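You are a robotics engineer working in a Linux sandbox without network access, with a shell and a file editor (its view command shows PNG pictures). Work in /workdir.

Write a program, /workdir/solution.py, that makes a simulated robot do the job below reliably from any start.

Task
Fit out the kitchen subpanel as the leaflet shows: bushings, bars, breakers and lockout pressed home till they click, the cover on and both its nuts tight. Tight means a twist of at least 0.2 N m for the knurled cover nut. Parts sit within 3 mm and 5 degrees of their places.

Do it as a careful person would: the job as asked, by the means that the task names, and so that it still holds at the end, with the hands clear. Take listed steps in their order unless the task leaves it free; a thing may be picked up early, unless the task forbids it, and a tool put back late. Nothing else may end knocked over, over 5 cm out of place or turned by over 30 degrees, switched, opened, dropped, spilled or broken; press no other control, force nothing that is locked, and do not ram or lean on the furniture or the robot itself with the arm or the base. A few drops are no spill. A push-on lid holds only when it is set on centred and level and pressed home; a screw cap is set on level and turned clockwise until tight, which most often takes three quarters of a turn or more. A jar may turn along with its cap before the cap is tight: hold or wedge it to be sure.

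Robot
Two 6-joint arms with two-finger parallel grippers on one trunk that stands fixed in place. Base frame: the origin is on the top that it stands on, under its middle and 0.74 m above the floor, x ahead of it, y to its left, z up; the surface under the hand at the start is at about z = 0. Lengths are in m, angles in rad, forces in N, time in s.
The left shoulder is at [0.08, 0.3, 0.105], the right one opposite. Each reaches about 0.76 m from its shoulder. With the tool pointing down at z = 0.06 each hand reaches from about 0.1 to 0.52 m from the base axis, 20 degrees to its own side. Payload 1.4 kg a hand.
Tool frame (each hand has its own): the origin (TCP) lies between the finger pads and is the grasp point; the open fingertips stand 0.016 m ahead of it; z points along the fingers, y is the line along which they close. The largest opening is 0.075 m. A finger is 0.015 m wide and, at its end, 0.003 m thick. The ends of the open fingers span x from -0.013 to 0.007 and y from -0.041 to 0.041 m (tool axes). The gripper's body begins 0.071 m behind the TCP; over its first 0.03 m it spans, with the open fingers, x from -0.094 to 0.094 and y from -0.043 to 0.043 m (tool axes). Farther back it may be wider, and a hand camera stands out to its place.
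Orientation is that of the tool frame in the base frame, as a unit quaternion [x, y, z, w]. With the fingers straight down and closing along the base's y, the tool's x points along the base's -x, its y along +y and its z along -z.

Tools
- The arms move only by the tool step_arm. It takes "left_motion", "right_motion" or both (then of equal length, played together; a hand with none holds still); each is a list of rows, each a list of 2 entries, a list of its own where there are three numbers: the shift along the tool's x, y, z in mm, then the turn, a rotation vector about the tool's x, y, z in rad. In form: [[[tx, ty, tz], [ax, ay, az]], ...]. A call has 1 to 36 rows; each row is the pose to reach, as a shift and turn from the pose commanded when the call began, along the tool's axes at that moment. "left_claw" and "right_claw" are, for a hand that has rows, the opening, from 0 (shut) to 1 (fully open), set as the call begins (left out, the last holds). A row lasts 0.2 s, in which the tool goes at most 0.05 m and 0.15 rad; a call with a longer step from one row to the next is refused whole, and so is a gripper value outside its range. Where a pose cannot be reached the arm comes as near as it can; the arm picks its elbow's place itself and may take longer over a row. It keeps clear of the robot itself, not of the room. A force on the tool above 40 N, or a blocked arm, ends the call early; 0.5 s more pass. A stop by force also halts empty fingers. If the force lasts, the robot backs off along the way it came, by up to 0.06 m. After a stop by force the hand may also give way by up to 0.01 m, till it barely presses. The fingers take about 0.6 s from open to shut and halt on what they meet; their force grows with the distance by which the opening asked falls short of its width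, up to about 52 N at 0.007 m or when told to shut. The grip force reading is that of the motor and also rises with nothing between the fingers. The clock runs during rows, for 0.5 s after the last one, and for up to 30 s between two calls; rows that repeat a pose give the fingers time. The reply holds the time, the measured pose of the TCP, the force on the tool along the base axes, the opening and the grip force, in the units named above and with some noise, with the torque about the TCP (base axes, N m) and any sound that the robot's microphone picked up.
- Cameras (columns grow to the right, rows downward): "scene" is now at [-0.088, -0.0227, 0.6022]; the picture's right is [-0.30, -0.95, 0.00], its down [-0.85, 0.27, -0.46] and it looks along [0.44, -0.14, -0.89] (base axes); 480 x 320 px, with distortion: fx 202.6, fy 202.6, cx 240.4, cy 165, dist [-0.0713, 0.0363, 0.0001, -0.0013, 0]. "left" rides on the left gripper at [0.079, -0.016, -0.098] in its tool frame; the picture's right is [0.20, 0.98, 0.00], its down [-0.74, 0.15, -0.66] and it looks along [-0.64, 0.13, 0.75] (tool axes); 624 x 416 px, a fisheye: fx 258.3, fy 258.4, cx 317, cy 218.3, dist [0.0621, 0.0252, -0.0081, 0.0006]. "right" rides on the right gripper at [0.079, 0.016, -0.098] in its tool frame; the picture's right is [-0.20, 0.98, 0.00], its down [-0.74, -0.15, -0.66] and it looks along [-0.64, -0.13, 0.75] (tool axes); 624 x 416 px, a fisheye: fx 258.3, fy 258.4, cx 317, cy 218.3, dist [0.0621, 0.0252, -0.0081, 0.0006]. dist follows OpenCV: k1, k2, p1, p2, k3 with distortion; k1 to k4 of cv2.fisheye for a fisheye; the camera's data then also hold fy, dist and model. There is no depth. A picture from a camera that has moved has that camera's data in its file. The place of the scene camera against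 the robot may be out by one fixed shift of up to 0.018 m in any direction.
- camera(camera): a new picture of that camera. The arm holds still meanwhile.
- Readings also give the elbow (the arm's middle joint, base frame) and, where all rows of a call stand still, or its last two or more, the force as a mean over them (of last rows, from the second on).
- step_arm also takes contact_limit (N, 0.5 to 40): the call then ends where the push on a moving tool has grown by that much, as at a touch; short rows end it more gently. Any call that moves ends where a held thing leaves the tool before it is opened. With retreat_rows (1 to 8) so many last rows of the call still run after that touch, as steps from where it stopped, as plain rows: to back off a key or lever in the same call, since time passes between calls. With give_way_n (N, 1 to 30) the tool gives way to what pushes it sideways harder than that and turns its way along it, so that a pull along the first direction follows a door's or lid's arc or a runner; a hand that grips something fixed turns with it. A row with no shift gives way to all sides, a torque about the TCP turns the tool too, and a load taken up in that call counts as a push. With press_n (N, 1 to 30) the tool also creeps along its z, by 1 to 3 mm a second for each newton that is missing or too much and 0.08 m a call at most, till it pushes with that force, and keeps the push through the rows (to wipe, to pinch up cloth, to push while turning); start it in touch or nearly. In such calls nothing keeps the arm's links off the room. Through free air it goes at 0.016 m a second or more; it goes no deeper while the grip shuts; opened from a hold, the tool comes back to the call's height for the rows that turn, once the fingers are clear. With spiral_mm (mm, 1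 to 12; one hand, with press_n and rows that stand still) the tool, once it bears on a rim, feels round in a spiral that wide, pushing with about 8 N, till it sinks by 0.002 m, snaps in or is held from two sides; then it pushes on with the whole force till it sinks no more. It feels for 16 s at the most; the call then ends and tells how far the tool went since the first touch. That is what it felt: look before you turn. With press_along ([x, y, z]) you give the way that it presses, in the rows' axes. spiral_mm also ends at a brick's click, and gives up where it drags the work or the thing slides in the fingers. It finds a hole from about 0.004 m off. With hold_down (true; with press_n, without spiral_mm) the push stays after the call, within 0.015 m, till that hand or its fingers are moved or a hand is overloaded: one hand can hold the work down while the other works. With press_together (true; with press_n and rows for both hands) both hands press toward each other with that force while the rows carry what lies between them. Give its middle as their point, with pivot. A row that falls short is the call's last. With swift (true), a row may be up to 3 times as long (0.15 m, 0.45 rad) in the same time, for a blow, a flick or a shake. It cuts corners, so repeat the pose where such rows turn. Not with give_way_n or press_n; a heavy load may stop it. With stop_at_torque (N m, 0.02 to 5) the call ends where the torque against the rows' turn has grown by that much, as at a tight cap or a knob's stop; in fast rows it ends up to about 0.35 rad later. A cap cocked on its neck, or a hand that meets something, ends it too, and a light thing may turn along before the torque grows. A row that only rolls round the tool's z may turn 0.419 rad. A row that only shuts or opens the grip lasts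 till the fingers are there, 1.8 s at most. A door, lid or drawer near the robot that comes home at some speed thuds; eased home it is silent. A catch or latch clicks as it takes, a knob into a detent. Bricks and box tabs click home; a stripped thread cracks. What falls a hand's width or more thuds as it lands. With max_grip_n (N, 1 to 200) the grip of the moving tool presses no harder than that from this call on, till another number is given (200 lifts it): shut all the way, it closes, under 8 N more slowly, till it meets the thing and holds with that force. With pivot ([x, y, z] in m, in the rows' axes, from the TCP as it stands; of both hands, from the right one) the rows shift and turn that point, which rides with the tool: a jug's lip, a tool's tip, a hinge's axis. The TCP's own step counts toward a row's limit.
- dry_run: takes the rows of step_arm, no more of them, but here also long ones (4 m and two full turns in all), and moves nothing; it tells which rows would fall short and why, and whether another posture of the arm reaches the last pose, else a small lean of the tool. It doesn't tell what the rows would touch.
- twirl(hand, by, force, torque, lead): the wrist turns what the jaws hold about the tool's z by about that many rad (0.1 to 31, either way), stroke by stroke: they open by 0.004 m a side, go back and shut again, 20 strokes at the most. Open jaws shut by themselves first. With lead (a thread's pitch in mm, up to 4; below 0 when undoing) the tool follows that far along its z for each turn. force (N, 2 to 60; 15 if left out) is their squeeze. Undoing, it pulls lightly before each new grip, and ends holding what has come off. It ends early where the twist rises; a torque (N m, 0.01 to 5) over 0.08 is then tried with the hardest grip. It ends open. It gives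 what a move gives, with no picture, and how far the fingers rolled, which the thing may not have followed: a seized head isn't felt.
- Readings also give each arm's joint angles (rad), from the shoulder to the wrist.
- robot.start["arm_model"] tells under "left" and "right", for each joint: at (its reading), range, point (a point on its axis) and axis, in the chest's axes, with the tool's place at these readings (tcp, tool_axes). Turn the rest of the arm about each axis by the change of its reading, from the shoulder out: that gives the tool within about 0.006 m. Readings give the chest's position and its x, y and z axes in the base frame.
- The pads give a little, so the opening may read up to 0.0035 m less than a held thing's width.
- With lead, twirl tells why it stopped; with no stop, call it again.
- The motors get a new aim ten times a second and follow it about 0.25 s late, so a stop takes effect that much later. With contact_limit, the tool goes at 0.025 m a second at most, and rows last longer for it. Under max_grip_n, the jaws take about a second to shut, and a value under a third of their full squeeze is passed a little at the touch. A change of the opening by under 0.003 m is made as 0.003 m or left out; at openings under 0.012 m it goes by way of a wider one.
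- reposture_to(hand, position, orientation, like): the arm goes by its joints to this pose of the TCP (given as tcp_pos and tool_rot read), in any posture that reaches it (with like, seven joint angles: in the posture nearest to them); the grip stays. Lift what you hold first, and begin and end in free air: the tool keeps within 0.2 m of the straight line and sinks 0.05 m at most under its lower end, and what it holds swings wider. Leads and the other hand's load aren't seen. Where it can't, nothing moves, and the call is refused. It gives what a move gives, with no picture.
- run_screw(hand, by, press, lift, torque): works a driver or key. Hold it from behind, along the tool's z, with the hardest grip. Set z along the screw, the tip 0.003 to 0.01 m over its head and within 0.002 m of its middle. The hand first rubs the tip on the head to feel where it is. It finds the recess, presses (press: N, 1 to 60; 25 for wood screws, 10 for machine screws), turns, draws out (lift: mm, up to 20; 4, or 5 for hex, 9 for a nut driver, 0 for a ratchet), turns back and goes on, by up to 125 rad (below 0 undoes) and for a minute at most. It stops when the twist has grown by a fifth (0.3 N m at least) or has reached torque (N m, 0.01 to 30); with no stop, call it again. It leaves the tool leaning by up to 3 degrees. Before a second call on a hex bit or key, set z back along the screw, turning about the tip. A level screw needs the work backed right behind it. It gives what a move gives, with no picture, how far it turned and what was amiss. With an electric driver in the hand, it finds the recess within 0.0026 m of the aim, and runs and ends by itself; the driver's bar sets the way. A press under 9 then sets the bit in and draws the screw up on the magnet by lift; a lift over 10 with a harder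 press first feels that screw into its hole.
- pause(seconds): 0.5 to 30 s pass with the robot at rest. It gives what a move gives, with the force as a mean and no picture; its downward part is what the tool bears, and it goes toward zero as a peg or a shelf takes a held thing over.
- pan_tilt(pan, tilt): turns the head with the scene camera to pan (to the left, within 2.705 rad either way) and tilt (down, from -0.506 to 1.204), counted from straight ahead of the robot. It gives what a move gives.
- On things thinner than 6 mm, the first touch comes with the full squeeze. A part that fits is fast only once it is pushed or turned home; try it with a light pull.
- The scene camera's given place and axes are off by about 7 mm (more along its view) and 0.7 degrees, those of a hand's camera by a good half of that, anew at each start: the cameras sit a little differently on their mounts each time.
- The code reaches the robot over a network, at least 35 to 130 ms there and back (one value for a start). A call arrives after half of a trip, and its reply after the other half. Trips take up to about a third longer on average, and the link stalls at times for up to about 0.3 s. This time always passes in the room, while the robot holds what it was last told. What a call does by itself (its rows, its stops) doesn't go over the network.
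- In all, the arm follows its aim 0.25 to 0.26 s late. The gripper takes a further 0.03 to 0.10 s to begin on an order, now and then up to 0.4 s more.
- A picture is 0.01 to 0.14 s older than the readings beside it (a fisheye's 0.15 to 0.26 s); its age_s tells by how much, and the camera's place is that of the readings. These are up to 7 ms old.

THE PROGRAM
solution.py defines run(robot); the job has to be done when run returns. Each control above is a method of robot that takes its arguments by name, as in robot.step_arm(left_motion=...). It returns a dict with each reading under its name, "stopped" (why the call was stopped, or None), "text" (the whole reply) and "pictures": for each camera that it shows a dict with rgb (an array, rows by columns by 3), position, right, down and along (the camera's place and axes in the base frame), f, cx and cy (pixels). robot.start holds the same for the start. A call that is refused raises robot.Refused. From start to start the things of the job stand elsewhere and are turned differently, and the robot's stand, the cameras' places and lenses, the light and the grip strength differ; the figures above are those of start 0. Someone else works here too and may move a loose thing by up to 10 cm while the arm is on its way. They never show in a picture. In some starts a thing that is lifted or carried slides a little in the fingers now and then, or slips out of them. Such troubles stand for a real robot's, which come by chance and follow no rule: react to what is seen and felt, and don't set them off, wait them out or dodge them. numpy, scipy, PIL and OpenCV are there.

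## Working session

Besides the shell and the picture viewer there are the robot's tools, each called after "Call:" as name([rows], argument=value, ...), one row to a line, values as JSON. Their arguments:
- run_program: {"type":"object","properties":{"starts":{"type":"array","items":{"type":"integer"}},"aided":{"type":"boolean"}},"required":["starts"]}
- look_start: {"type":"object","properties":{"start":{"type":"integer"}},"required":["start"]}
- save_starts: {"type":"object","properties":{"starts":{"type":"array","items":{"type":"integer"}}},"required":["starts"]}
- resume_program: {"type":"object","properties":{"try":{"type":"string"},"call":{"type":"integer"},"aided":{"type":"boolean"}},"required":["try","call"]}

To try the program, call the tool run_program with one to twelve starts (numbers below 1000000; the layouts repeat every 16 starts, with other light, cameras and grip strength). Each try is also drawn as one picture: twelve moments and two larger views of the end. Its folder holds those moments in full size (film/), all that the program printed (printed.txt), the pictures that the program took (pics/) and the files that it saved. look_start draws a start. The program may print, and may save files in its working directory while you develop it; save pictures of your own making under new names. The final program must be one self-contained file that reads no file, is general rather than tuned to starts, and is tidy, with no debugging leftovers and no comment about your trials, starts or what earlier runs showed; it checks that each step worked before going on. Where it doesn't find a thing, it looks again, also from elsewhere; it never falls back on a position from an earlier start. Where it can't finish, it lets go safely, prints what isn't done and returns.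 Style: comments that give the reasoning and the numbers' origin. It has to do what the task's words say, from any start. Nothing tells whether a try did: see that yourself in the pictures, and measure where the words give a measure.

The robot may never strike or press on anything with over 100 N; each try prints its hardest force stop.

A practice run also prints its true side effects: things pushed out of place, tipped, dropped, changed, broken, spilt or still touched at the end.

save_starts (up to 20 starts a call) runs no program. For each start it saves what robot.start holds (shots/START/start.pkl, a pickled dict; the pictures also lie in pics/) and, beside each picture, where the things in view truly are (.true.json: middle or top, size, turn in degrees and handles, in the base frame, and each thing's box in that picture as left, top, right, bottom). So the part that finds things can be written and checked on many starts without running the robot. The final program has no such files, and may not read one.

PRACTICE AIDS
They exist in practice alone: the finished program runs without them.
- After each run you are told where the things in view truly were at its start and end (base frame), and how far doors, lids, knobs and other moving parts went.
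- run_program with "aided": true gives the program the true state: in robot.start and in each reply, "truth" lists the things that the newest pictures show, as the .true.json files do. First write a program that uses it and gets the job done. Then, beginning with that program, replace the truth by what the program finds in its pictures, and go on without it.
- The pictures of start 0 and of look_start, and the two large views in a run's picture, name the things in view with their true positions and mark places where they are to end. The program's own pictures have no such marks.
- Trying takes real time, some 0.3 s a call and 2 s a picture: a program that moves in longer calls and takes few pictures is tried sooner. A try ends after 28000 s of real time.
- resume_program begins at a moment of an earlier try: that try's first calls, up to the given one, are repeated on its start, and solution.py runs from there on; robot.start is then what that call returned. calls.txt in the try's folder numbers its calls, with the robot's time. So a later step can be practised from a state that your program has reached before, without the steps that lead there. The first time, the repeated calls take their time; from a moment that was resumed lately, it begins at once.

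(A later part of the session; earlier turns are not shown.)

```bash
cd /workdir; cat src/c_vision2.py
```

```text
# ----------------------------------------------------------------------------
# Finding: patches of a thing's colour give places to try; there its whole
# colouring is matched for a rough pose, which the edge fit then has to confirm.
# ----------------------------------------------------------------------------

BENCH = np.array([(0.0, -0.8), (0.75, 0.48)])  # the bench top ahead of the robot: least and greatest x, y

# For each kind: the colour that gives it away, that patch's middle and width (mm), the angle after
# which it looks the same (degrees), and how far its middle may be from where the patch seems to be.
Mark = namedtuple("Mark", "colour middle width period span")
MARKS = dict(box=Mark("green", (-30, -52, 22), 30, 360, 30), cover=Mark("label", (-68, 0, 3), 30, 360, 24),
             bushing=Mark("orange", (0, 0, 16), 26, 0, 9), nut=Mark("brass", (0, 0, 9), 22, 0, 9),
             neutral=Mark("white", (0, 0, 10), 14, 180, 33), ground=Mark("green", (0, 0, 8), 14, 180, 33),
             lockout=Mark("red", (0, 0, 14), 20, 180, 21), main=Mark("black", (0, 0, 40), 50, 360, 30),
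             yellow=Mark("yellow", (0, 0, 51), 24, 360, 21), blue=Mark("blue", (0, 0, 51), 24, 360, 21),
             white=Mark("white", (0, 0, 40), 28, 360, 30))
BREAKERS, BARS = ("main", "yellow", "blue", "white"), ("neutral", "ground")
# How a fallen part may lean on something: by these angles (rad) toward its own x, and toward its own y.
LEANING = dict(bushing=((0.45, 2.5), ()), nut=((0.45, 0.9), ()), cover=((0.22, -0.22), (0.2, -0.2)), lockout=((0.7,), (0.4, 0.9)),
               **dict.fromkeys(BARS, ((0.7, 2.3), (0.25, 0.55))),
               **dict.fromkeys(BREAKERS, ((0.35, 0.8, -0.35, -0.8), (0.5, 0.8, 1.1, -0.5, -0.8, -1.1))))
FEW = 28  # fewer edge points than this can't tell whether a thing is there


def grid(xs, ys):
    return np.stack(np.meshgrid(xs, ys, indexing="ij"), -1).reshape(-1, 2)


def on_bench(xy):
    return ((xy >= BENCH[0]) & (xy <= BENCH[1])).all(-1)


def overlap(thing, others):
    """Whether the thing's core, or the foot under it, lies where another thing already is."""
    core = apply(thing.T, thing.shape.middle + np.outer((-0.6, -0.3, 0, 0.3, 0.6), thing.shape.half * (1, 1, 0))) + UP * 4 * MM
    foot = core[:0] if thing.kind == "cover" else core * (1, 1, 0)  # the cover is wide enough to lean over other things
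    return any(other.distance(np.vstack([core, foot + UP * max(other.foot + MM, thing.foot + 4 * MM * (thing.foot > 9 * MM))])).min()
               < (15 if other.kind == "leaflet" else 2) * MM for other in others)


def touches(thing, others, within):
    return any(a.distance(apply(b.T, b.shape.points)).min() < within for other in others for a, b in ((other, thing), (thing, other))
               if norm(other.middle - thing.middle) < other.shape.radius + thing.shape.radius)


def same_places(kind, T):
    """The poses that a part may have at the place T."""
    period = MARKS[kind].period or 15
    return [T @ flat(0, 0, yaw * DEG) for yaw in range(0, 360, period)]


def nearest_rest(kind, T):
    """The pose T in the axes that suit its nearest way to lie, and that way's entry in RESTS."""
    places = same_places(kind, T) if MARKS[kind].period else [T @ flat(0, 0, math.atan2(T[2, 1], T[2, 0]) * (abs(T[2, 2]) < 0.99))]
    return max(((S, *rest) for S in places for rest in RESTS[kind]), key=lambda option: round(option[0][2, :3] @ option[1], 6))


def settled(kind, T):
    """A part's fitted pose, levelled if it is within 8 degrees of one of its ways to lie."""
    (T, up, _), middle = nearest_rest(kind, T), pose(SHAPES[kind].middle)
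    return T @ middle @ pose(R=turn_onto(up, T[2, :3])) @ inv(middle) if T[2, :3] @ up > 0.99 else T


def across(middle, way):
    return np.array([[np.add(middle, (0, y, 0)) + np.multiply(way, s) for s in np.linspace(-7.2, 7.2, 15)] for y in np.linspace(-17, 17, 9)]) * MM


# Upside down, a bushing or a lockout has nearly the same outline, but shows a dark groove where it should be plain.
# For each face that tells: its normal, lines across it, whether it has a groove, and the depth in log brightness
# that lies midway between what plain and grooved faces show.
TELLING = dict(bushing=[(UP, np.array([np.linspace((7, 0, 21.3), (14.3, 0, 21.3), 12) @ rot(UP * a * DEG) for a in range(0, 360, 20)]) * MM, False, 0.033)],
               lockout=[(UP * s, across((0, 0, 10 + 10 * s), (1, 0, 0)), s < 0, 0.18) for s in (1, -1)]
               + [((s, 0, 0), across((8 * s, 0, 10), UP), False, 0.18) for s in (1, -1)])


class Finder:
    """Looks for things in one view.  After an upset they needn't stand upright, nor on the bench."""

    def __init__(self, view, upset=False):
        self.view, self.upset, self.maps = view, upset, {}
        # Brightness and colour cast differ from picture to picture; the bench's wood is the standard.
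        rgb = cv2.GaussianBlur(view.rgb, (0, 0), 0.7)
        spots = np.c_[grid(*np.linspace(*BENCH, 90).T), np.zeros(90 * 90)]
        u, v = view.pixel(spots[view.shows(spots)]).round().astype(int).T
        wood = rgb[v, u][np.linalg.norm((tint(rgb[v, u]) - tint(COLOURS["wood"]))[:, 1:], axis=1) < 0.22]
        self.tint = tint(rgb * (np.divide(COLOURS["wood"], np.median(wood, axis=0)) if len(wood) > 50 else 1))

    def likeness(self, colour):
        """From 0 to 1 for each pixel: how well it passes for that material, lit or in shade.
        Saturation changes with the light far more than hue does."""
        def like(rgb):
            level, a, b = tint(rgb)
            strength = math.hypot(a, b)
            light, x, y = np.moveaxis(self.tint, -1, 0)
            # Darker white would be grey; the lockout's hollow is in deep shade.
            darkest = level - dict(white=0.3, paper=0.3, red=1.5).get(colour, 0.6)
            # Bare metal and a fallen breaker's side mirror the lamps.
            brightest = level + (0.75 if colour == "mirror" or colour == "black" and self.upset else 0.3)
            off = ((light - np.clip(light, darkest, brightest)) / 0.12) ** 2 \
                + (((a * x + b * y) / strength - strength) / (0.05 + 0.19 * strength)) ** 2 \
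                + ((a * y - b * x) / strength / (0.05 + 0.06 * strength)) ** 2
            return np.float32(1 / (1 + (off / 3) ** 2))

        if colour not in self.maps:
            # From above, the ground bar's green is a rim under 2 mm wide, which the lens blends with the wood beside it.
            blends = (0, 0.2, 0.35, 0.45) if colour == "green" else (0,)
            self.maps[colour] = np.max([like(np.average([COLOURS[colour], COLOURS["wood"]], 0, (1 - f, f))) for f in blends], 0)
        return self.maps[colour]

    def evidence(self, colour, X):
        """For each point: up to 1 where it shows in that colour, down to -1 where bare wood shows, 0 if hidden."""
        if ("evidence", colour) not in self.maps:
            own = self.likeness(colour)
            wood = self.likeness("wood")
            self.maps["evidence", colour] = (own - 0.3 * (1 - own) - 0.7 * wood * (1 - own)) * self.view.free
        uv = self.view.pixel(X).astype(np.float32)
        return cv2.remap(self.maps["evidence", colour], uv, None, cv2.INTER_LINEAR, borderValue=0)

    def patches(self, kind, others, most=6, within=np.inf):
        """Middles of the clearest patches of the kind's colour that none of the other things explains."""
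        mark, cell = MARKS[kind], 4 * MM
        xs, ys = (np.arange(a, b, cell) for a, b in BENCH.T)
        X = np.c_[grid(xs, ys), np.full(len(xs) * len(ys), mark.middle[2] * MM)]
        level = np.zeros(len(X), np.float32)
        eye = self.view.place[:3, 3]
        possible = np.linalg.norm(X - eye, axis=1) < within
        if mark.colour == "white":  # beyond the bench there is wall, as pale as a part
            possible &= on_bench((eye + (X - eye) * eye[2] / (eye[2] - X[0, 2]))[:, :2] - (0, 0.02))
        for other in others * (mark.colour == "black"):  # an arm's shoulder is as dark as the main breaker
            possible &= (other.kind != "pedestal") | (np.linalg.norm((X - other.T[:3, 3])[:, :2], axis=1) > 0.18)
        seen = np.flatnonzero(self.view.shows(X) & possible)
        uv = self.view.pixel(X[seen])
        u, v = uv.round().astype(int).T
        level[seen] = self.likeness(mark.colour)[v, u] * (1 - 0.7 * self.likeness("wood")[v, u])
        coloured = level[seen] > 0.15
        if coloured.any():
            explained = self.view.trace(others, uv[coloured]).thing >= 0
            if self.upset:  # only what has about the same colour explains a patch, give or take some pixels
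                explained = np.any([np.linalg.norm((self.view.trace(others, uv[coloured] + d).tint - tint(COLOURS[mark.colour])) * (0.4, 1, 1), axis=1) < 0.4
                                    for d in grid((-4, 0, 4), (-4, 0, 4))], axis=0) & explained
            level[seen[coloured]] *= ~explained
        level = cv2.GaussianBlur(level.reshape(len(xs), len(ys)), (0, 0), 0.35 * mark.width * MM / cell).ravel()
        found = []
        while len(found) < most and level.max() > 0.17:
            found.append(X[level.argmax()])
            level[np.linalg.norm(X - found[-1], axis=1) < (mark.span + mark.width / 2) * MM] = 0
        return found

    def pattern(self, thing, others):
        """Points on the thing's visible skin and just outside its outline, in its own axes, by colour."""
        view, eye = self.view, self.view.place[:3, 3]
        uv = view.pixel(apply(thing.T, thing.shape.points))
        cell = max(1.0, np.sqrt(np.ptp(uv, axis=0).prod() / (3000 if thing.shape.radius > 0.1 else 350)))
        us, vs = (np.arange(a - 2.5 * cell, b + 2.5 * cell, cell) for a, b in zip(uv.min(0), uv.max(0)))
        uv = grid(us, vs)
        hits, clear = view.trace([thing] + others, uv), view.trace([thing], uv).thing < 0
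        skin = hits.thing == 0
        ring = clear & (hits.thing < 0) & (cv2.dilate(np.uint8(skin).reshape(len(us), -1), np.ones((5, 5))).ravel() > 0)
        depth = np.where(skin, hits.depth, norm(thing.middle - eye))
        P = apply(inv(thing.T), eye + view.rays(uv) * depth[:, None])
        colours = np.array([s.colour for s in thing.shape.solids])[hits.solid * skin]
        return {c: P[skin & (colours == c)] for c in set(colours[skin])}, P[ring]

    def match(self, thing, others, shifts):
        """How well the thing's colouring fits at each level shift of its pose, from -1 to 1."""
        (skin, ring), key = self.pattern(thing, others), MARKS[thing.kind].colour
        if not skin:
            return np.full(len(shifts), -1.0)
        total, weights = 0, 0
        for colour, P in skin.items():  # a small patch of its own colour tells more than its size
            weight = np.sqrt(len(P)) * (2 if colour == key else 1)
            total += weight * self.evidence(colour, apply(thing.T, P[::1 + len(P) // 150]) + shifts[:, None]).mean(1)
            weights += weight
        if len(ring) == 0:
            return total / weights
        spill = self.evidence(key, apply(thing.T, ring[::1 + len(ring) // 150]) + shifts[:, None])
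        return total / weights - np.maximum(spill, 0).mean(1)

    def poses_at(self, kind, patch, others, turns=None, rest=np.eye(4)):
        """The likeliest poses, each with its match, of a thing that lies like `rest` with its mark in line with that patch."""
        mark, eye = MARKS[kind], self.view.place[:3, 3]
        spot, period = apply(rest, np.array(mark.middle) * MM), mark.period if abs(rest[2, 2]) > 0.99 else 360
        patch = eye + (patch - eye) * (spot[2] - eye[2]) / (patch[2] - eye[2])
        steps = np.linspace(-1, 1, 11) * mark.span * MM
        shifts = np.c_[grid(steps, steps), np.zeros(len(steps) ** 2)]
        found = []
        for yaw in np.arange(-period / 2, period / 2 + 1e-3 * (not period), 12) * DEG if turns is None else turns:
            T = flat(*(patch - rot(UP * yaw) @ spot)[:2], yaw) @ rest
            scores = self.match(Thing(kind, T), others, shifts)
            found.append((scores.max(), yaw, shifted(T, shifts[scores.argmax()])))
        best = []
        for score, yaw, T in sorted(found, key=lambda f: -f[0]):
            if all(abs(wrap(yaw - other, (period or 360) * DEG)) > 20 * DEG for _, other, _ in best):
                best.append((score, yaw, T))
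        return [(score, T) for score, _, T in best[:3] if score > best[0][0] - 0.15]

    def confirm(self, kind, T, others, reaches=(7, 5, 3, 2, 2)):
        """Fits the edges from a rough pose.  Returns a mark out of 1 for edges and colouring, and the fit."""
        thing = Thing(kind, T)
        spread = spread_of(6, 3, 8 if thing.tipped or thing.foot > 12 * MM else 1, 10)
        fit = self.view.fit(thing, others, spread_for(T, spread), reaches)
        match = self.match(Thing(kind, fit.T), others, np.zeros((1, 3)))[0] if fit.count >= FEW else 0.0
        return (2 * fit.share + match) / 3 * np.clip(match / 0.25, 0, 1), fit

    def belied(self, kind, T, others):
        """From 0 to 1: how plainly the face that is seen most squarely isn't the one that it should be."""
        sight = unit(self.view.place[:3, 3] - apply(T, SHAPES[kind].middle)) @ T[:3, :3]
        normal, lines, grooved, depth = max(TELLING[kind], key=lambda face: sight @ face[0])
        X = apply(T, lines.reshape(-1, 3))
        uv = self.view.pixel(X)
        shown = self.view.shows(X) & (self.view.trace([Thing(kind, T)] + others, uv).thing == 0)
        light = map_coordinates(self.view.light, uv.T[::-1], order=1, mode="nearest").reshape(len(lines), -1)[shown.reshape(len(lines), -1).all(1)]
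        if sight @ normal < 0.45 or len(light) < 4:
            return 0.0
        banks = np.minimum(np.maximum.accumulate(light, 1), np.maximum.accumulate(light[:, ::-1], 1)[:, ::-1])
        groove = np.clip((np.median((banks - light).max(1)) / depth - 0.7) / 0.6, 0, 1)
        return 1 - groove if grooved else groove

    def doubt(self, kind, T, others):
        """What to take off a pose's mark.  Most parts land upright, all but the nearly square lockout;
        few stay aslant, none with nothing to lean on, and none is sunk in the bench or in another thing."""
        if not self.upset or kind not in RESTS:
            return 0.0
        thing, (T, up, turns) = Thing(kind, T), nearest_rest(kind, T)
        aslant = 0 if T[2, :3] @ up > 0.97 else 0.04 if touches(thing, others, 4 * MM) else 0.15
        sunk = 0.02 * max(0, -thing.foot / MM - 5) + 0.15 * overlap(thing, others)
        return (0.02 if kind == "lockout" else 0.05) * turns + aslant + sunk + 0.25 * (kind in TELLING and self.belied(kind, T, others))

    def best_of(self, kind, poses, others):
        """The best of several rough poses.  Shadows mislead the rough pose of a fallen part, so the best three get a wider try."""
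        tried = sorted(((self.confirm(kind, T, others), T) for T in poses), key=lambda t: -t[0][0])
        wider = [self.confirm(kind, T, others, (14, 10, 7, 5, 3, 2, 2)) for (mark, _), T in tried[:3] if self.upset and mark > 0.35]
        return max([first for first, _ in tried] + wider, key=lambda t: t[0] - self.doubt(kind, t[1].T, others), default=(0.0, None))

    def best_at(self, kind, patch, others):
        """The best pose of a part whose mark is in line with that patch.  After an upset it may lie in any way on
        whatever is under it; failing that, it may lean on something, or lie on the box's rim or in one of its holes."""
        def best_lying(ups, grounds):
            found = [self.poses_at(kind, patch, others, rest=raised(laid(kind, turn_onto(up, UP)), z)) for up in ups for z in grounds]
            least = max(0.05, max(poses[0][0] for poses in found) - 0.3)
            return self.best_of(kind, [T for poses in found for match, T in poses[:2 if self.upset else 3] if match > least], others)

        def worth(tried):
            return tried[0] - self.doubt(kind, tried[1].T, others) if tried[1] else -1

        if not self.upset:
            return best_lying([UP], [0])
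        eye, ups = self.view.place[:3, 3], [up for up, _ in RESTS[kind]]
        hit = self.view.trace(others, self.view.pixel(patch[None]))
        ground = max(0, eye[2] + hit.depth[0] * unit(patch - eye)[2])
        tried = [best_lying(ups, [ground])]
        if -1 < worth(tried[0]) < 0.8:
            toward_x, toward_y = LEANING[kind]
            leaning = [(math.sin(a), 0, math.cos(a)) for a in toward_x] + [(0, math.sin(a), math.cos(a)) for a in toward_y]
            grounds = [z * MM for z in (0, FLOOR - 10.5, RIM) if abs(z * MM - ground) > 4 * MM and others[0].distance(patch[None]) < 0.06]
            tried += [best_lying(leaning, [z]) for z in {0, ground}] + [best_lying(ups, [z]) for z in grounds]
        return max(tried, key=worth)

    def face(self, thing, others):
        """A breaker's ends differ only by its handle and screw, so the evidence of views is added up."""
        if thing.kind in BREAKERS and thing.facing < 0.25:
            (mark, fit), (turned, other) = (self.confirm(thing.kind, thing.T @ flat(0, 0, a), others) for a in (0, np.pi))
            thing.facing += (mark - turned) * min(1.0, fit.count / 200) ** 2
            if thing.facing < 0:
                thing.T, thing.facing = other.T, -thing.facing

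    def refind(self, thing, others):
        """Whether a known thing is there (above 0) or gone (below 0), and its fit.  From one posture to the next it
        seems to move some mm.  In shade its colours may fail to match, so many good edges will do alone."""
        def surety(tried):
            mark, fit = tried
            return max(min(mark - 0.42, fit.share - 0.45), (fit.share - 0.72) if fit.count >= 45 else -1)

        kind, best = thing.kind, self.confirm(thing.kind, thing.T, others)
        patch = apply(thing.T, np.array(MARKS[kind].middle) * MM)
        if surety(best) < 0.2:
            turns = np.array([-12, 0, 12] if MARKS[kind].period or thing.tipped else [0]) * DEG
            poses = self.poses_at(kind, patch, others, turns, raised(thing.T, -thing.foot * (thing.foot < 9 * MM)))
            best = max([best] + [self.confirm(kind, T, others) for _, T in poses], key=surety)
        doubt = self.doubt(kind, best[1].T, others)
        if thing.unsure or doubt > 0.2:
            mark, fit = other = self.best_at(kind, patch, others)
            if fit and surety(other) > 0:
                alike = kind == "lockout" and abs(fit.T[:3, 2] @ best[1].T[:3, 2]) > 0.9  # only its hollow can tell these apart
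                best = other if mark - self.doubt(kind, fit.T, others) - best[0] + doubt > (0.12 if alike else 0.02) else best
        return surety(best), best[1]

    def search(self, kind, others, within):
        """The parts of that kind that show, the best first.  They lie on the bench or on the box, the first of the other things."""
        # In the many ways that it may have fallen, a pale part fits a scrap of paper too, but with under 85 edge points.
        found, least = [], 85 if self.upset and MARKS[kind].colour in ("white", "black") else 45
        for patch in self.patches(kind, others, within=within):
            things = [thing for _, thing in found]
            if self.view.trace(things, self.view.pixel(patch[None]) + grid((-3, 3), (-3, 3))).thing.max() >= 0:
                continue
            mark, fit = self.best_at(kind, patch, others + things)
            if mark > 0.56 and fit.count >= least and not overlap(thing := Thing(kind, fit.T), others + things) \
                    and mark - self.doubt(kind, fit.T, others) > 0.5 and (abs(thing.foot) < 12 * MM or touches(thing, others[:1], 6 * MM)):
                found.append((mark, thing))
        return [thing for _, thing in sorted(found, key=lambda f: -f[0])]

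    def leaflet(self, box):
        """The leaflet stands behind the box: its pale lower margin, with wood before and beside it."""
        slant = SHAPES["leaflet"].lean
        edge = [(0, y, z) for y in np.linspace(-0.2, 0.2, 30) for z in (0.003, 0.009)]
        sides = [(0, y, z) for y in (-0.207, -0.2, 0.2, 0.207) for z in np.linspace(0.01, 0.25, 14)]
        around = [(x, y, 0) for y in np.linspace(-0.22, 0.22, 30) for x in (-0.006, -0.018)]
        around += [(0, y, z) for y in (-0.23, -0.217, 0.217, 0.23) for z in np.linspace(0.0, 0.1, 12)]
        places = apply(box.T, np.c_[grid(np.arange(0.11, 0.31, 0.005), np.arange(-0.2, 0.12, 0.006)), np.zeros(40 * 54)])
        hidden = copy.copy(self.view)
        hidden.free = self.view.free.copy()
        hidden.hide(apply(box.T, box.shape.points), 1)
        paper = (self.likeness("paper") * (self.tint[..., 0] > tint(COLOURS["wood"])[0]) - self.likeness("wood")) * hidden.free
        best = (-np.inf, None)
        for yaw in yaw_of(box.T) + np.arange(-25, 26, 2.5) * DEG:
            inner, outer = (cv2.remap(paper, self.view.pixel(np.array(P) @ slant @ rot(UP * yaw).T + places[:, None])
                                      .astype(np.float32), None, cv2.INTER_LINEAR).mean(1) for P in (edge + sides, around))
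            k = (inner - outer).argmax()
            best = max(best, (inner[k] - outer[k], flat(*places[k, :2], yaw)), key=lambda b: b[0])
        return best
```

```bash
cd /workdir; cat src/a_geom.py src/b_shapes.py
```

```text
import copy
import functools
import itertools
import math
import re
from collections import namedtuple

import cv2
import numpy as np
from scipy.ndimage import map_coordinates
from scipy.optimize import least_squares
from scipy.spatial.transform import Rotation

MM = 1e-3
DEG = np.pi / 180
UP = np.array([0.0, 0.0, 1.0])


# ----------------------------------------------------------------------------
# Poses: 4 x 4 matrices.  A "twist" is a shift and a rotation vector.
# ----------------------------------------------------------------------------

def rot(v):
    return cv2.Rodrigues(np.asarray(v, float).reshape(3, 1))[0]


def rotvec(R):
    return Rotation.from_matrix(R).as_rotvec()


def pose(p=(0, 0, 0), R=None):
    T = np.eye(4)
    T[:3, 3] = p
    if R is not None:
        T[:3, :3] = R
    return T


def flat(x, y, yaw=0.0, z=0.0):
    """The pose of a thing that stands upright."""
    return pose((x, y, z), rot(UP * yaw))


def inv(T):
    return pose(-T[:3, :3].T @ T[:3, 3], T[:3, :3].T)


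def apply(T, X):
    return np.asarray(X, float) @ T[:3, :3].T + T[:3, 3]


def moved(T, twist):
    """T shifted and turned along and about its own axes."""
    return T @ pose(twist[:3], rot(twist[3:]))


def twist_to(A, B):
    """The twist that moves A to B."""
    D = inv(A) @ B
    return np.r_[D[:3, 3], rotvec(D[:3, :3])]


def shifted(T, d):
    """T shifted along the outer frame's axes."""
    return pose(T[:3, 3] + d, T[:3, :3])


def raised(T, h):
    return shifted(T, UP * h)


def blend(A, B, f):
    return moved(A, f * twist_to(A, B))


def yaw_of(T):
    return np.arctan2(T[1, 0] - T[0, 1], T[0, 0] + T[1, 1])


def tilt_of(T):
    return np.arccos(np.clip(T[2, 2], -1, 1))


def wrap(a, period=2 * np.pi):
    return (a + period / 2) % period - period / 2


def unit(v):
    return v / (np.linalg.norm(v, axis=-1, keepdims=True) + 1e-12)


def norm(v):
    return float(np.linalg.norm(v))


def turn_onto(a, b):
    """The least turn that takes the direction a to b."""
    axis = np.cross(a, b)
    return rot(math.atan2(norm(axis), np.dot(a, b)) * unit(axis + (0, 1e-7, 0)))


def hand_down(yaw, lean=(0.0, 0.0)):
    """The tool's axes: fingers down, the camera looking toward `yaw`, then the
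    fingertips swung by the angle |lean| toward the level direction `lean`."""
    return rot((lean[1], -lean[0], 0)) @ rot(UP * yaw) @ np.diag([-1.0, 1.0, -1.0])


def facing(T):
    """The yaw toward which the camera of a tool at T looks."""
    return yaw_of(T @ pose(R=hand_down(0)))


class Lens:
    """Between a camera's own axes (right, down, along) and its pixels."""

    def __init__(self, pic):
        self.f = np.array([pic["f"], pic.get("fy", pic["f"])], float)
        self.c = np.array([pic["cx"], pic["cy"]], float)
        self.k = np.array(pic["dist"], float)
        self.fisheye = pic["model"] == "fisheye"
        self.size = pic["rgb"].shape[1::-1]

    def _stretch(self, t):
        k, t2 = self.k, t * t
        return 1 + t2 * (k[0] + t2 * (k[1] + t2 * (k[2] + t2 * k[3])))

    def _distort(self, xy):
        k, x, y = self.k, xy[..., 0], xy[..., 1]
        r2 = x * x + y * y
        g = 1 + r2 * (k[0] + r2 * (k[1] + r2 * k[4]))
        return np.stack([x * g + 2 * k[2] * x * y + k[3] * (r2 + 2 * x * x),
                         y * g + 2 * k[3] * x * y + k[2] * (r2 + 2 * y * y)], -1)

    def pixel(self, X):
        if not self.fisheye:
            return self._distort(X[..., :2] / np.maximum(X[..., 2:], 1e-3)) * self.f + self.c
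        r = np.hypot(X[..., 0], X[..., 1]) + 1e-12
        t = np.arctan2(r, X[..., 2])
        return X[..., :2] * (t * self._stretch(t) / r)[..., None] * self.f + self.c

    def ray(self, uv):
        d = (np.asarray(uv, float) - self.c) / self.f
        if not self.fisheye:
            xy = d
            for _ in range(12):
                xy = xy + d - self._distort(xy)
            return unit(np.concatenate([xy, np.ones_like(xy[..., :1])], -1))
        r = np.hypot(d[..., 0], d[..., 1]) + 1e-12
        t = r
        for _ in range(8):
            t = r / self._stretch(t)
        return np.concatenate([d * (np.sin(t) / r)[..., None], np.cos(t)[..., None]], -1)

    def slope(self, X):
        """d pixel / d X, n x 2 x 3."""
        uv = self.pixel(X)
        return np.stack([(self.pixel(X + 1e-6 * e) - uv) / 1e-6 for e in np.eye(3)], -1)


def camera_place(pic):
    u, _, vt = np.linalg.svd(np.array([pic["right"], pic["down"], pic["along"]], float).T)
    return pose(pic["position"], u @ vt)


# ----------------------------------------------------------------------------
# The things as blocks and upright discs.  Sizes are in mm, measured from many
# hand-camera pictures of the parts.  Each thing's origin is the middle of its
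# foot, and its axes are those of the box once it is fitted: x to the back,
# y to the left.
# ----------------------------------------------------------------------------

# How the hand cameras show an upward face of each material (sRGB).
COLOURS = dict(wood=(135, 115, 88), grey=(70, 68, 63), rim=(116, 111, 101), lid=(135, 132, 124), black=(44, 41, 38),
               white=(163, 154, 140), steel=(115, 110, 100), mirror=(115, 110, 100), hole=(23, 19, 13), copper=(103, 56, 32),
               green=(44, 96, 50), yellow=(170, 132, 27), blue=(49, 74, 128), orange=(170, 82, 37),
               bore=(53, 23, 10), red=(161, 51, 43), brass=(126, 87, 30), paper=(191, 181, 164),
               card=(107, 100, 87), label=(205, 173, 40))
# The light comes from above: upright faces are this much darker, in logs, but for those that the bench lights up.
SHADE, LIT_SIDES = 0.4, dict(white=0.12, green=0.12, rim=0.0)


def tint(rgb):
    """Log brightness and two log colour ratios; a shadow changes only the first."""
    r, g, b = np.moveaxis(np.log(np.asarray(rgb, np.float32) + 12), -1, 0)
    return np.stack([(r + g + b) / 3, 1.5 * (r - g), 1.2 * ((r + g) / 2 - b)], -1)


Solid = namedtuple("Solid", "round colour lo hi sharp")  # sharp: its edges show well enough to fit


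def block(colour, x, y, z, sharp=True):
    """x, y and z are ranges; one number h stands for -h to h."""
    lo, hi = np.array([sorted(r) if np.ndim(r) else (-r, r) for r in (x, y, z)], float).T * MM
    return Solid(False, colour, lo, hi, sharp)


def disc(colour, x, y, r, z, sharp=True):
    return block(colour, (x - r, x + r), (y - r, y + r), z, sharp)._replace(round=True)


def frame(colour, x, y, wall, z, sharp=True):
    """Four walls inside the ranges x and y."""
    return [block(colour, (x[0], x[0] + wall), y, z, sharp), block(colour, (x[1] - wall, x[1]), y, z, sharp),
            block(colour, x, (y[0], y[0] + wall), z, sharp), block(colour, x, (y[1] - wall, y[1]), z, sharp)]


class Shape:
    """Solids, with points along their edges to look for in a picture.
    With `slant`, the whole leans back by that much x for each z."""

    def __init__(self, solids, spacing=2.5 * MM, slant=0.0):
        self.solids = solids
        self.lean, self.unlean = (np.eye(3) + np.outer(UP, (s, 0, 0)) for s in (slant, -slant))
        self.round, self.shiny = np.array([s.round for s in solids]), np.array([s.colour == "mirror" for s in solids])
        self.lo, self.hi = np.array([s.lo for s in solids]), np.array([s.hi for s in solids])
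        self.tint = tint([COLOURS[s.colour] for s in solids])
        self.shade = np.outer([LIT_SIDES.get(s.colour, SHADE) for s in solids], (1, 0, 0))
        lo, hi = (self.lo @ self.lean).min(0), (self.hi @ self.lean).max(0)
        self.middle, self.half, self.radius = (lo + hi) / 2, (hi - lo) / 2, norm(hi - lo) / 2
        # Points along one straight edge err alike, so each of a long edge's counts less.
        rows = [(P, D, np.full(len(P), k), np.full(len(P), 0.6 if s.round else min(1, 2 / len(P) ** 0.5)), faces)
                for k, s in enumerate(solids) for P, D, faces in self._edges_of(s, spacing)]
        P, D, K, weight, faces = (np.concatenate(column) for column in zip(*rows))
        sharp = np.array([s.sharp for s in solids])[K]
        self.points = P @ self.lean
        self.fixed_edges = (self.points[sharp], unit(D @ self.lean)[sharp], K[sharp], weight[sharp])
        self.faces = faces[sharp] @ self.unlean.T

    @staticmethod
    def _edges_of(s, spacing):
        """Each edge's points, directions, and the normals of the two faces that meet in it."""
        size, middle = s.hi - s.lo, (s.lo + s.hi) / 2
        printed = size[2] < 0.5 * MM
        if s.round:
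            a = np.linspace(0, 2 * np.pi, max(16, int(4 * size[0] / spacing)), endpoint=False)
            out, along = np.c_[np.cos(a), np.sin(a), 0 * a], np.c_[-np.sin(a), np.cos(a), 0 * a]
            for end in (1,) if printed else (-1, 1):
                yield middle + (out + end * UP) * size / 2, along, np.stack([out, 0 * out + end * UP], 1)
            return
        for axis in range(3):
            length, along = size[axis] - 2 * MM, np.eye(3)[axis]  # corners are blurred: keep 1 mm from them
            n = int(length / spacing * (1.7 if length < 13 * MM else 1))
            for signs in itertools.product((-1, 1), (1,) if printed else (-1, 1)) if n > 0 else ():
                corner, steps = np.insert(signs, axis, 0), ((np.arange(n) + 0.5) / n - 0.5) * length
                yield (middle + corner * size / 2 + np.outer(steps, along), np.tile(along, (n, 1)),
                       np.tile(np.delete(np.diag(corner), axis, 0), (n, 1, 1)))

    def edges(self, eye):
        """Points, their directions, solids and weights on the edges that face the eye, the discs' outlines included."""
        front = np.einsum("nfk,nk->nf", self.faces, eye - self.fixed_edges[0]).max(1) > 0
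        parts = [[column[front] for column in self.fixed_edges]]
        for k, s in enumerate(self.solids):
            if s.round and s.sharp and s.hi[2] - s.lo[2] > 4 * MM:
                middle, r = (s.lo + s.hi)[:2] / 2, (s.hi[0] - s.lo[0]) / 2
                v = eye[:2] - middle
                z = s.lo[2] + (s.hi[2] - s.lo[2]) * np.array([0.2, 0.4, 0.6, 0.8])
                for a in np.arctan2(v[1], v[0]) + np.array([-1, 1]) * np.arccos(r / max(r, norm(v))):
                    xy = middle + r * np.array([np.cos(a), np.sin(a)])
                    parts.append((np.c_[np.tile(xy, (4, 1)), z], np.tile(UP, (4, 1)), np.full(4, k), np.ones(4)))
        return [np.concatenate(column) for column in zip(*parts)]

    def cast(self, eye, rays):
        """Where rays first hit: the distance, the solid and the axis of the face."""
        eye, rays = eye @ self.unlean, rays @ self.unlean + 1e-12
        best, solid, face = np.full(len(rays), np.inf), np.zeros(len(rays), int), np.zeros(len(rays), int)
        per = np.ascontiguousarray(1 / rays.T)
        level = (rays[:, :2] ** 2).sum(1)
        for k, s in enumerate(self.solids):
            a, b = (s.lo - eye)[:, None] * per, (s.hi - eye)[:, None] * per
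            near, far = np.minimum(a, b), np.maximum(a, b)
            if s.round:
                c, r = ((s.lo + s.hi) / 2 - eye)[:2], (s.hi[0] - s.lo[0]) / 2
                ahead = rays[:, :2] @ c
                square = ahead ** 2 - level * (c @ c - r * r)
                root = np.sqrt(np.maximum(square, 0))
                near[:2], far[:2] = np.where(square > 0, (ahead - root) / level, np.inf), (ahead + root) / level
            t = near.max(0)
            hit = (t < far.min(0)) & (t > 0) & (t < best)
            best[hit], solid[hit], face[hit] = t[hit], k, near[:, hit].argmax(0)
        return best, solid, face

    def distance(self, points):
        """From each point to the nearest solid; below zero inside one."""
        out = np.abs((points @ self.unlean)[:, None] - (self.lo + self.hi) / 2)
        over = out - (self.hi - self.lo) / 2
        if self.round.any():
            rim = np.hypot(out[:, self.round, 0], out[:, self.round, 1]) - (self.hi - self.lo)[self.round, 0] / 2
            over[:, self.round, 0], over[:, self.round, 1] = rim, -1.0
        over[..., 0] /= norm(self.lean[2])
        return (np.linalg.norm(np.maximum(over, 0), axis=2) + np.minimum(over.max(2), 0)).min(1)


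FLOOR, RIM, STUD_TOP = 16.0, 62.0, 76.0
HOLES = [(-68.0, y) for y in (90.0, 30.0, -30.0, -90.0)]
HOLDERS = dict(neutral=(-30.0, 52.0), ground=(-30.0, -52.0))
STUDS = [(-30.0, 119.0), (-30.0, -119.0)]
RAIL_X, RAIL_FLOOR, PITCH = 45.0, 19.5, 28.0


def box_solids():
    solids = [block("grey", 98, 133, (14, FLOOR), sharp=False)] + frame("rim", (-100, 100), (-135, 135), 3, (13, RIM))
    solids += frame("grey", (-97, 97), (-132, 132), 0.05, (FLOOR, RIM - 0.05), sharp=False)  # the walls are dark inside
    solids += [block("wood", x, 159, (0, 12), sharp=False) for x in ((-46, -17), (57, 86))]
    solids += [disc("hole", x, y, 11.1, (FLOOR, FLOOR + 0.05)) for x, y in HOLES]
    for colour, (x, y) in zip(("white", "green"), HOLDERS.values()):
        solids += frame(colour, (x - 11.2, x + 11.2), (y - 44.2, y + 44.2), 4, (FLOOR, 25))
        solids += [block(colour, (x - 10, x + 10), (y - 43, y + 43), (FLOOR, 17), sharp=False)]
    for x, y in STUDS:
        solids += [disc("grey", x, y, 6.6, (FLOOR, RIM)), disc("white", x, y, 3, (RIM, STUD_TOP))]
    solids += [block("black", (2, 88), 112, (FLOOR, RAIL_FLOOR), sharp=False),
               block("black", (2, 6), 116.5, (FLOOR, 31)), block("black", (84, 88), 116.5, (FLOOR, 31), sharp=False),
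               block("copper", (47, 69.4), 106.4, (RAIL_FLOOR, RAIL_FLOOR + 0.3))]
    solids += [block("black", (3, 87), (k * PITCH - 1, k * PITCH + 1), (FLOOR, 27)) for k in (-4, -3, -2, -1, 0, 1, 2, 4)]
    return solids


def breaker_solids(body, top, half, handle, screws):
    return [block(body, 37.8, half, (0, 40)), block(top, 23, half, (40, 56)),
            block("black", (-14.1, -5.8), handle, (56, 67))] + [disc("steel", -30.5, y, 4.3, (40, 40.4)) for y in screws]


def bar_solids(colour):
    return [block(colour, 7, 40, (0, 12.3)), block("mirror", 5.2, 37.8, (12.3, 21.6))]


SHAPES = {kind: Shape(solids) for kind, solids in dict(
    bushing=[disc("orange", 0, 0, 9.7, (0, 10.5)), disc("orange", 0, 0, 15, (10.5, 21.3)),
             disc("bore", 0, 0, 7.7, (21.3, 21.35), sharp=False), disc("bore", 0, 0, 7.7, (-0.05, 0), sharp=False)],
    neutral=bar_solids("white"), ground=bar_solids("green"),
    main=breaker_solids("black", "black", 26.3, 19.5, (-14, 14)),
    yellow=breaker_solids("black", "yellow", 12.4, 5.7, (0,)),
    blue=breaker_solids("black", "blue", 12.4, 5.7, (0,)),
    white=breaker_solids("white", "white", 12.4, 5.7, (0,)),
    cover=[block("lid", (-105, 20), 140, (0, 3)), block("lid", (69.4, 105), 140, (0, 3)),
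           block("lid", (20, 69.4), (112.4, 140), (0, 3)), block("lid", (20, 69.4), (-140, -112.4), (0, 3)),
           block("black", (-19.7, -6.5), 34.3, (3, 30)), block("label", (-81.7, -53.9), 40, (3, 3.1)),
           block("white", (73.7, 83.2), 110, (3, 3.1))] + [disc("hole", x, y, 3.8, (3, 3.05)) for x, y in STUDS],
    nut=[disc("brass", 0, 0, 12.5, (0, 13.7)), disc("bore", 0, 0, 3.3, (13.7, 13.75))],
    lockout=[block("red", 8, 23.4, (0, 20))]).items()}
SHAPES["box"] = Shape(box_solids(), 4 * MM)
# The leaflet stands on a plate, its origin in the middle of its lower edge, with a prop behind it.
SHAPES["leaflet"] = Shape([block("paper", (0, 3), 210, (0, 259)), block("card", (3, 190), 210, (0, 2)),
                           block("card", (3, 90), 160, (2, 130), sharp=False)], 8 * MM, slant=0.52)
# The robot's own feet: the head's mast, and each arm's plate and pedestal.
SHAPES["mast"] = Shape([disc("grey", -30, 0, 55, (0, 600), sharp=False)])
SHAPES["pedestal"] = Shape([block("black", 34, 102, (0, 5), sharp=False), disc("black", 0, 0, 38, (0, 150), sharp=False)])
# The room that a parked arm takes, from its shoulder along its swing.
SHAPES["parked arm"] = Shape([block("black", (-60, 300), 65, (120, 480), sharp=False), disc("black", 20, 0, 45, (60, 120), sharp=False)])

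# The ways in which a part can lie: the direction of its own that then points up, and how many times it has
# to be turned over from there.  A bushing on its side may also rest on its spigot, tilted by 27 degrees.
RESTS = dict(bushing=[((1, 0, 0), 1), ((0.89, 0, 0.45), 1), ((0, 0, -1), 2)], nut=[((1, 0, 0), 1)], cover=[],
             lockout=[((1, 0, 0), 1), ((0, 1, 0), 1), ((0, 0, -1), 2)],
             **dict.fromkeys(("neutral", "ground"), [((1, 0, 0), 1), ((0, 0, -1), 2)]),
             **dict.fromkeys(("main", "yellow", "blue", "white"), [(up, 1) for up in ((0, 1, 0), (0, -1, 0), (1, 0, 0), (-1, 0, 0))]))
RESTS = {kind: [((0, 0, 1), 0)] + rests for kind, rests in RESTS.items()}


def laid(kind, R):
    """The pose of a part that is turned like that and touches the bench, with its middle over the origin."""
    return pose(-(R @ SHAPES[kind].middle) * (1, 1, 0) - UP * (SHAPES[kind].points @ R[2]).min(), R)
```

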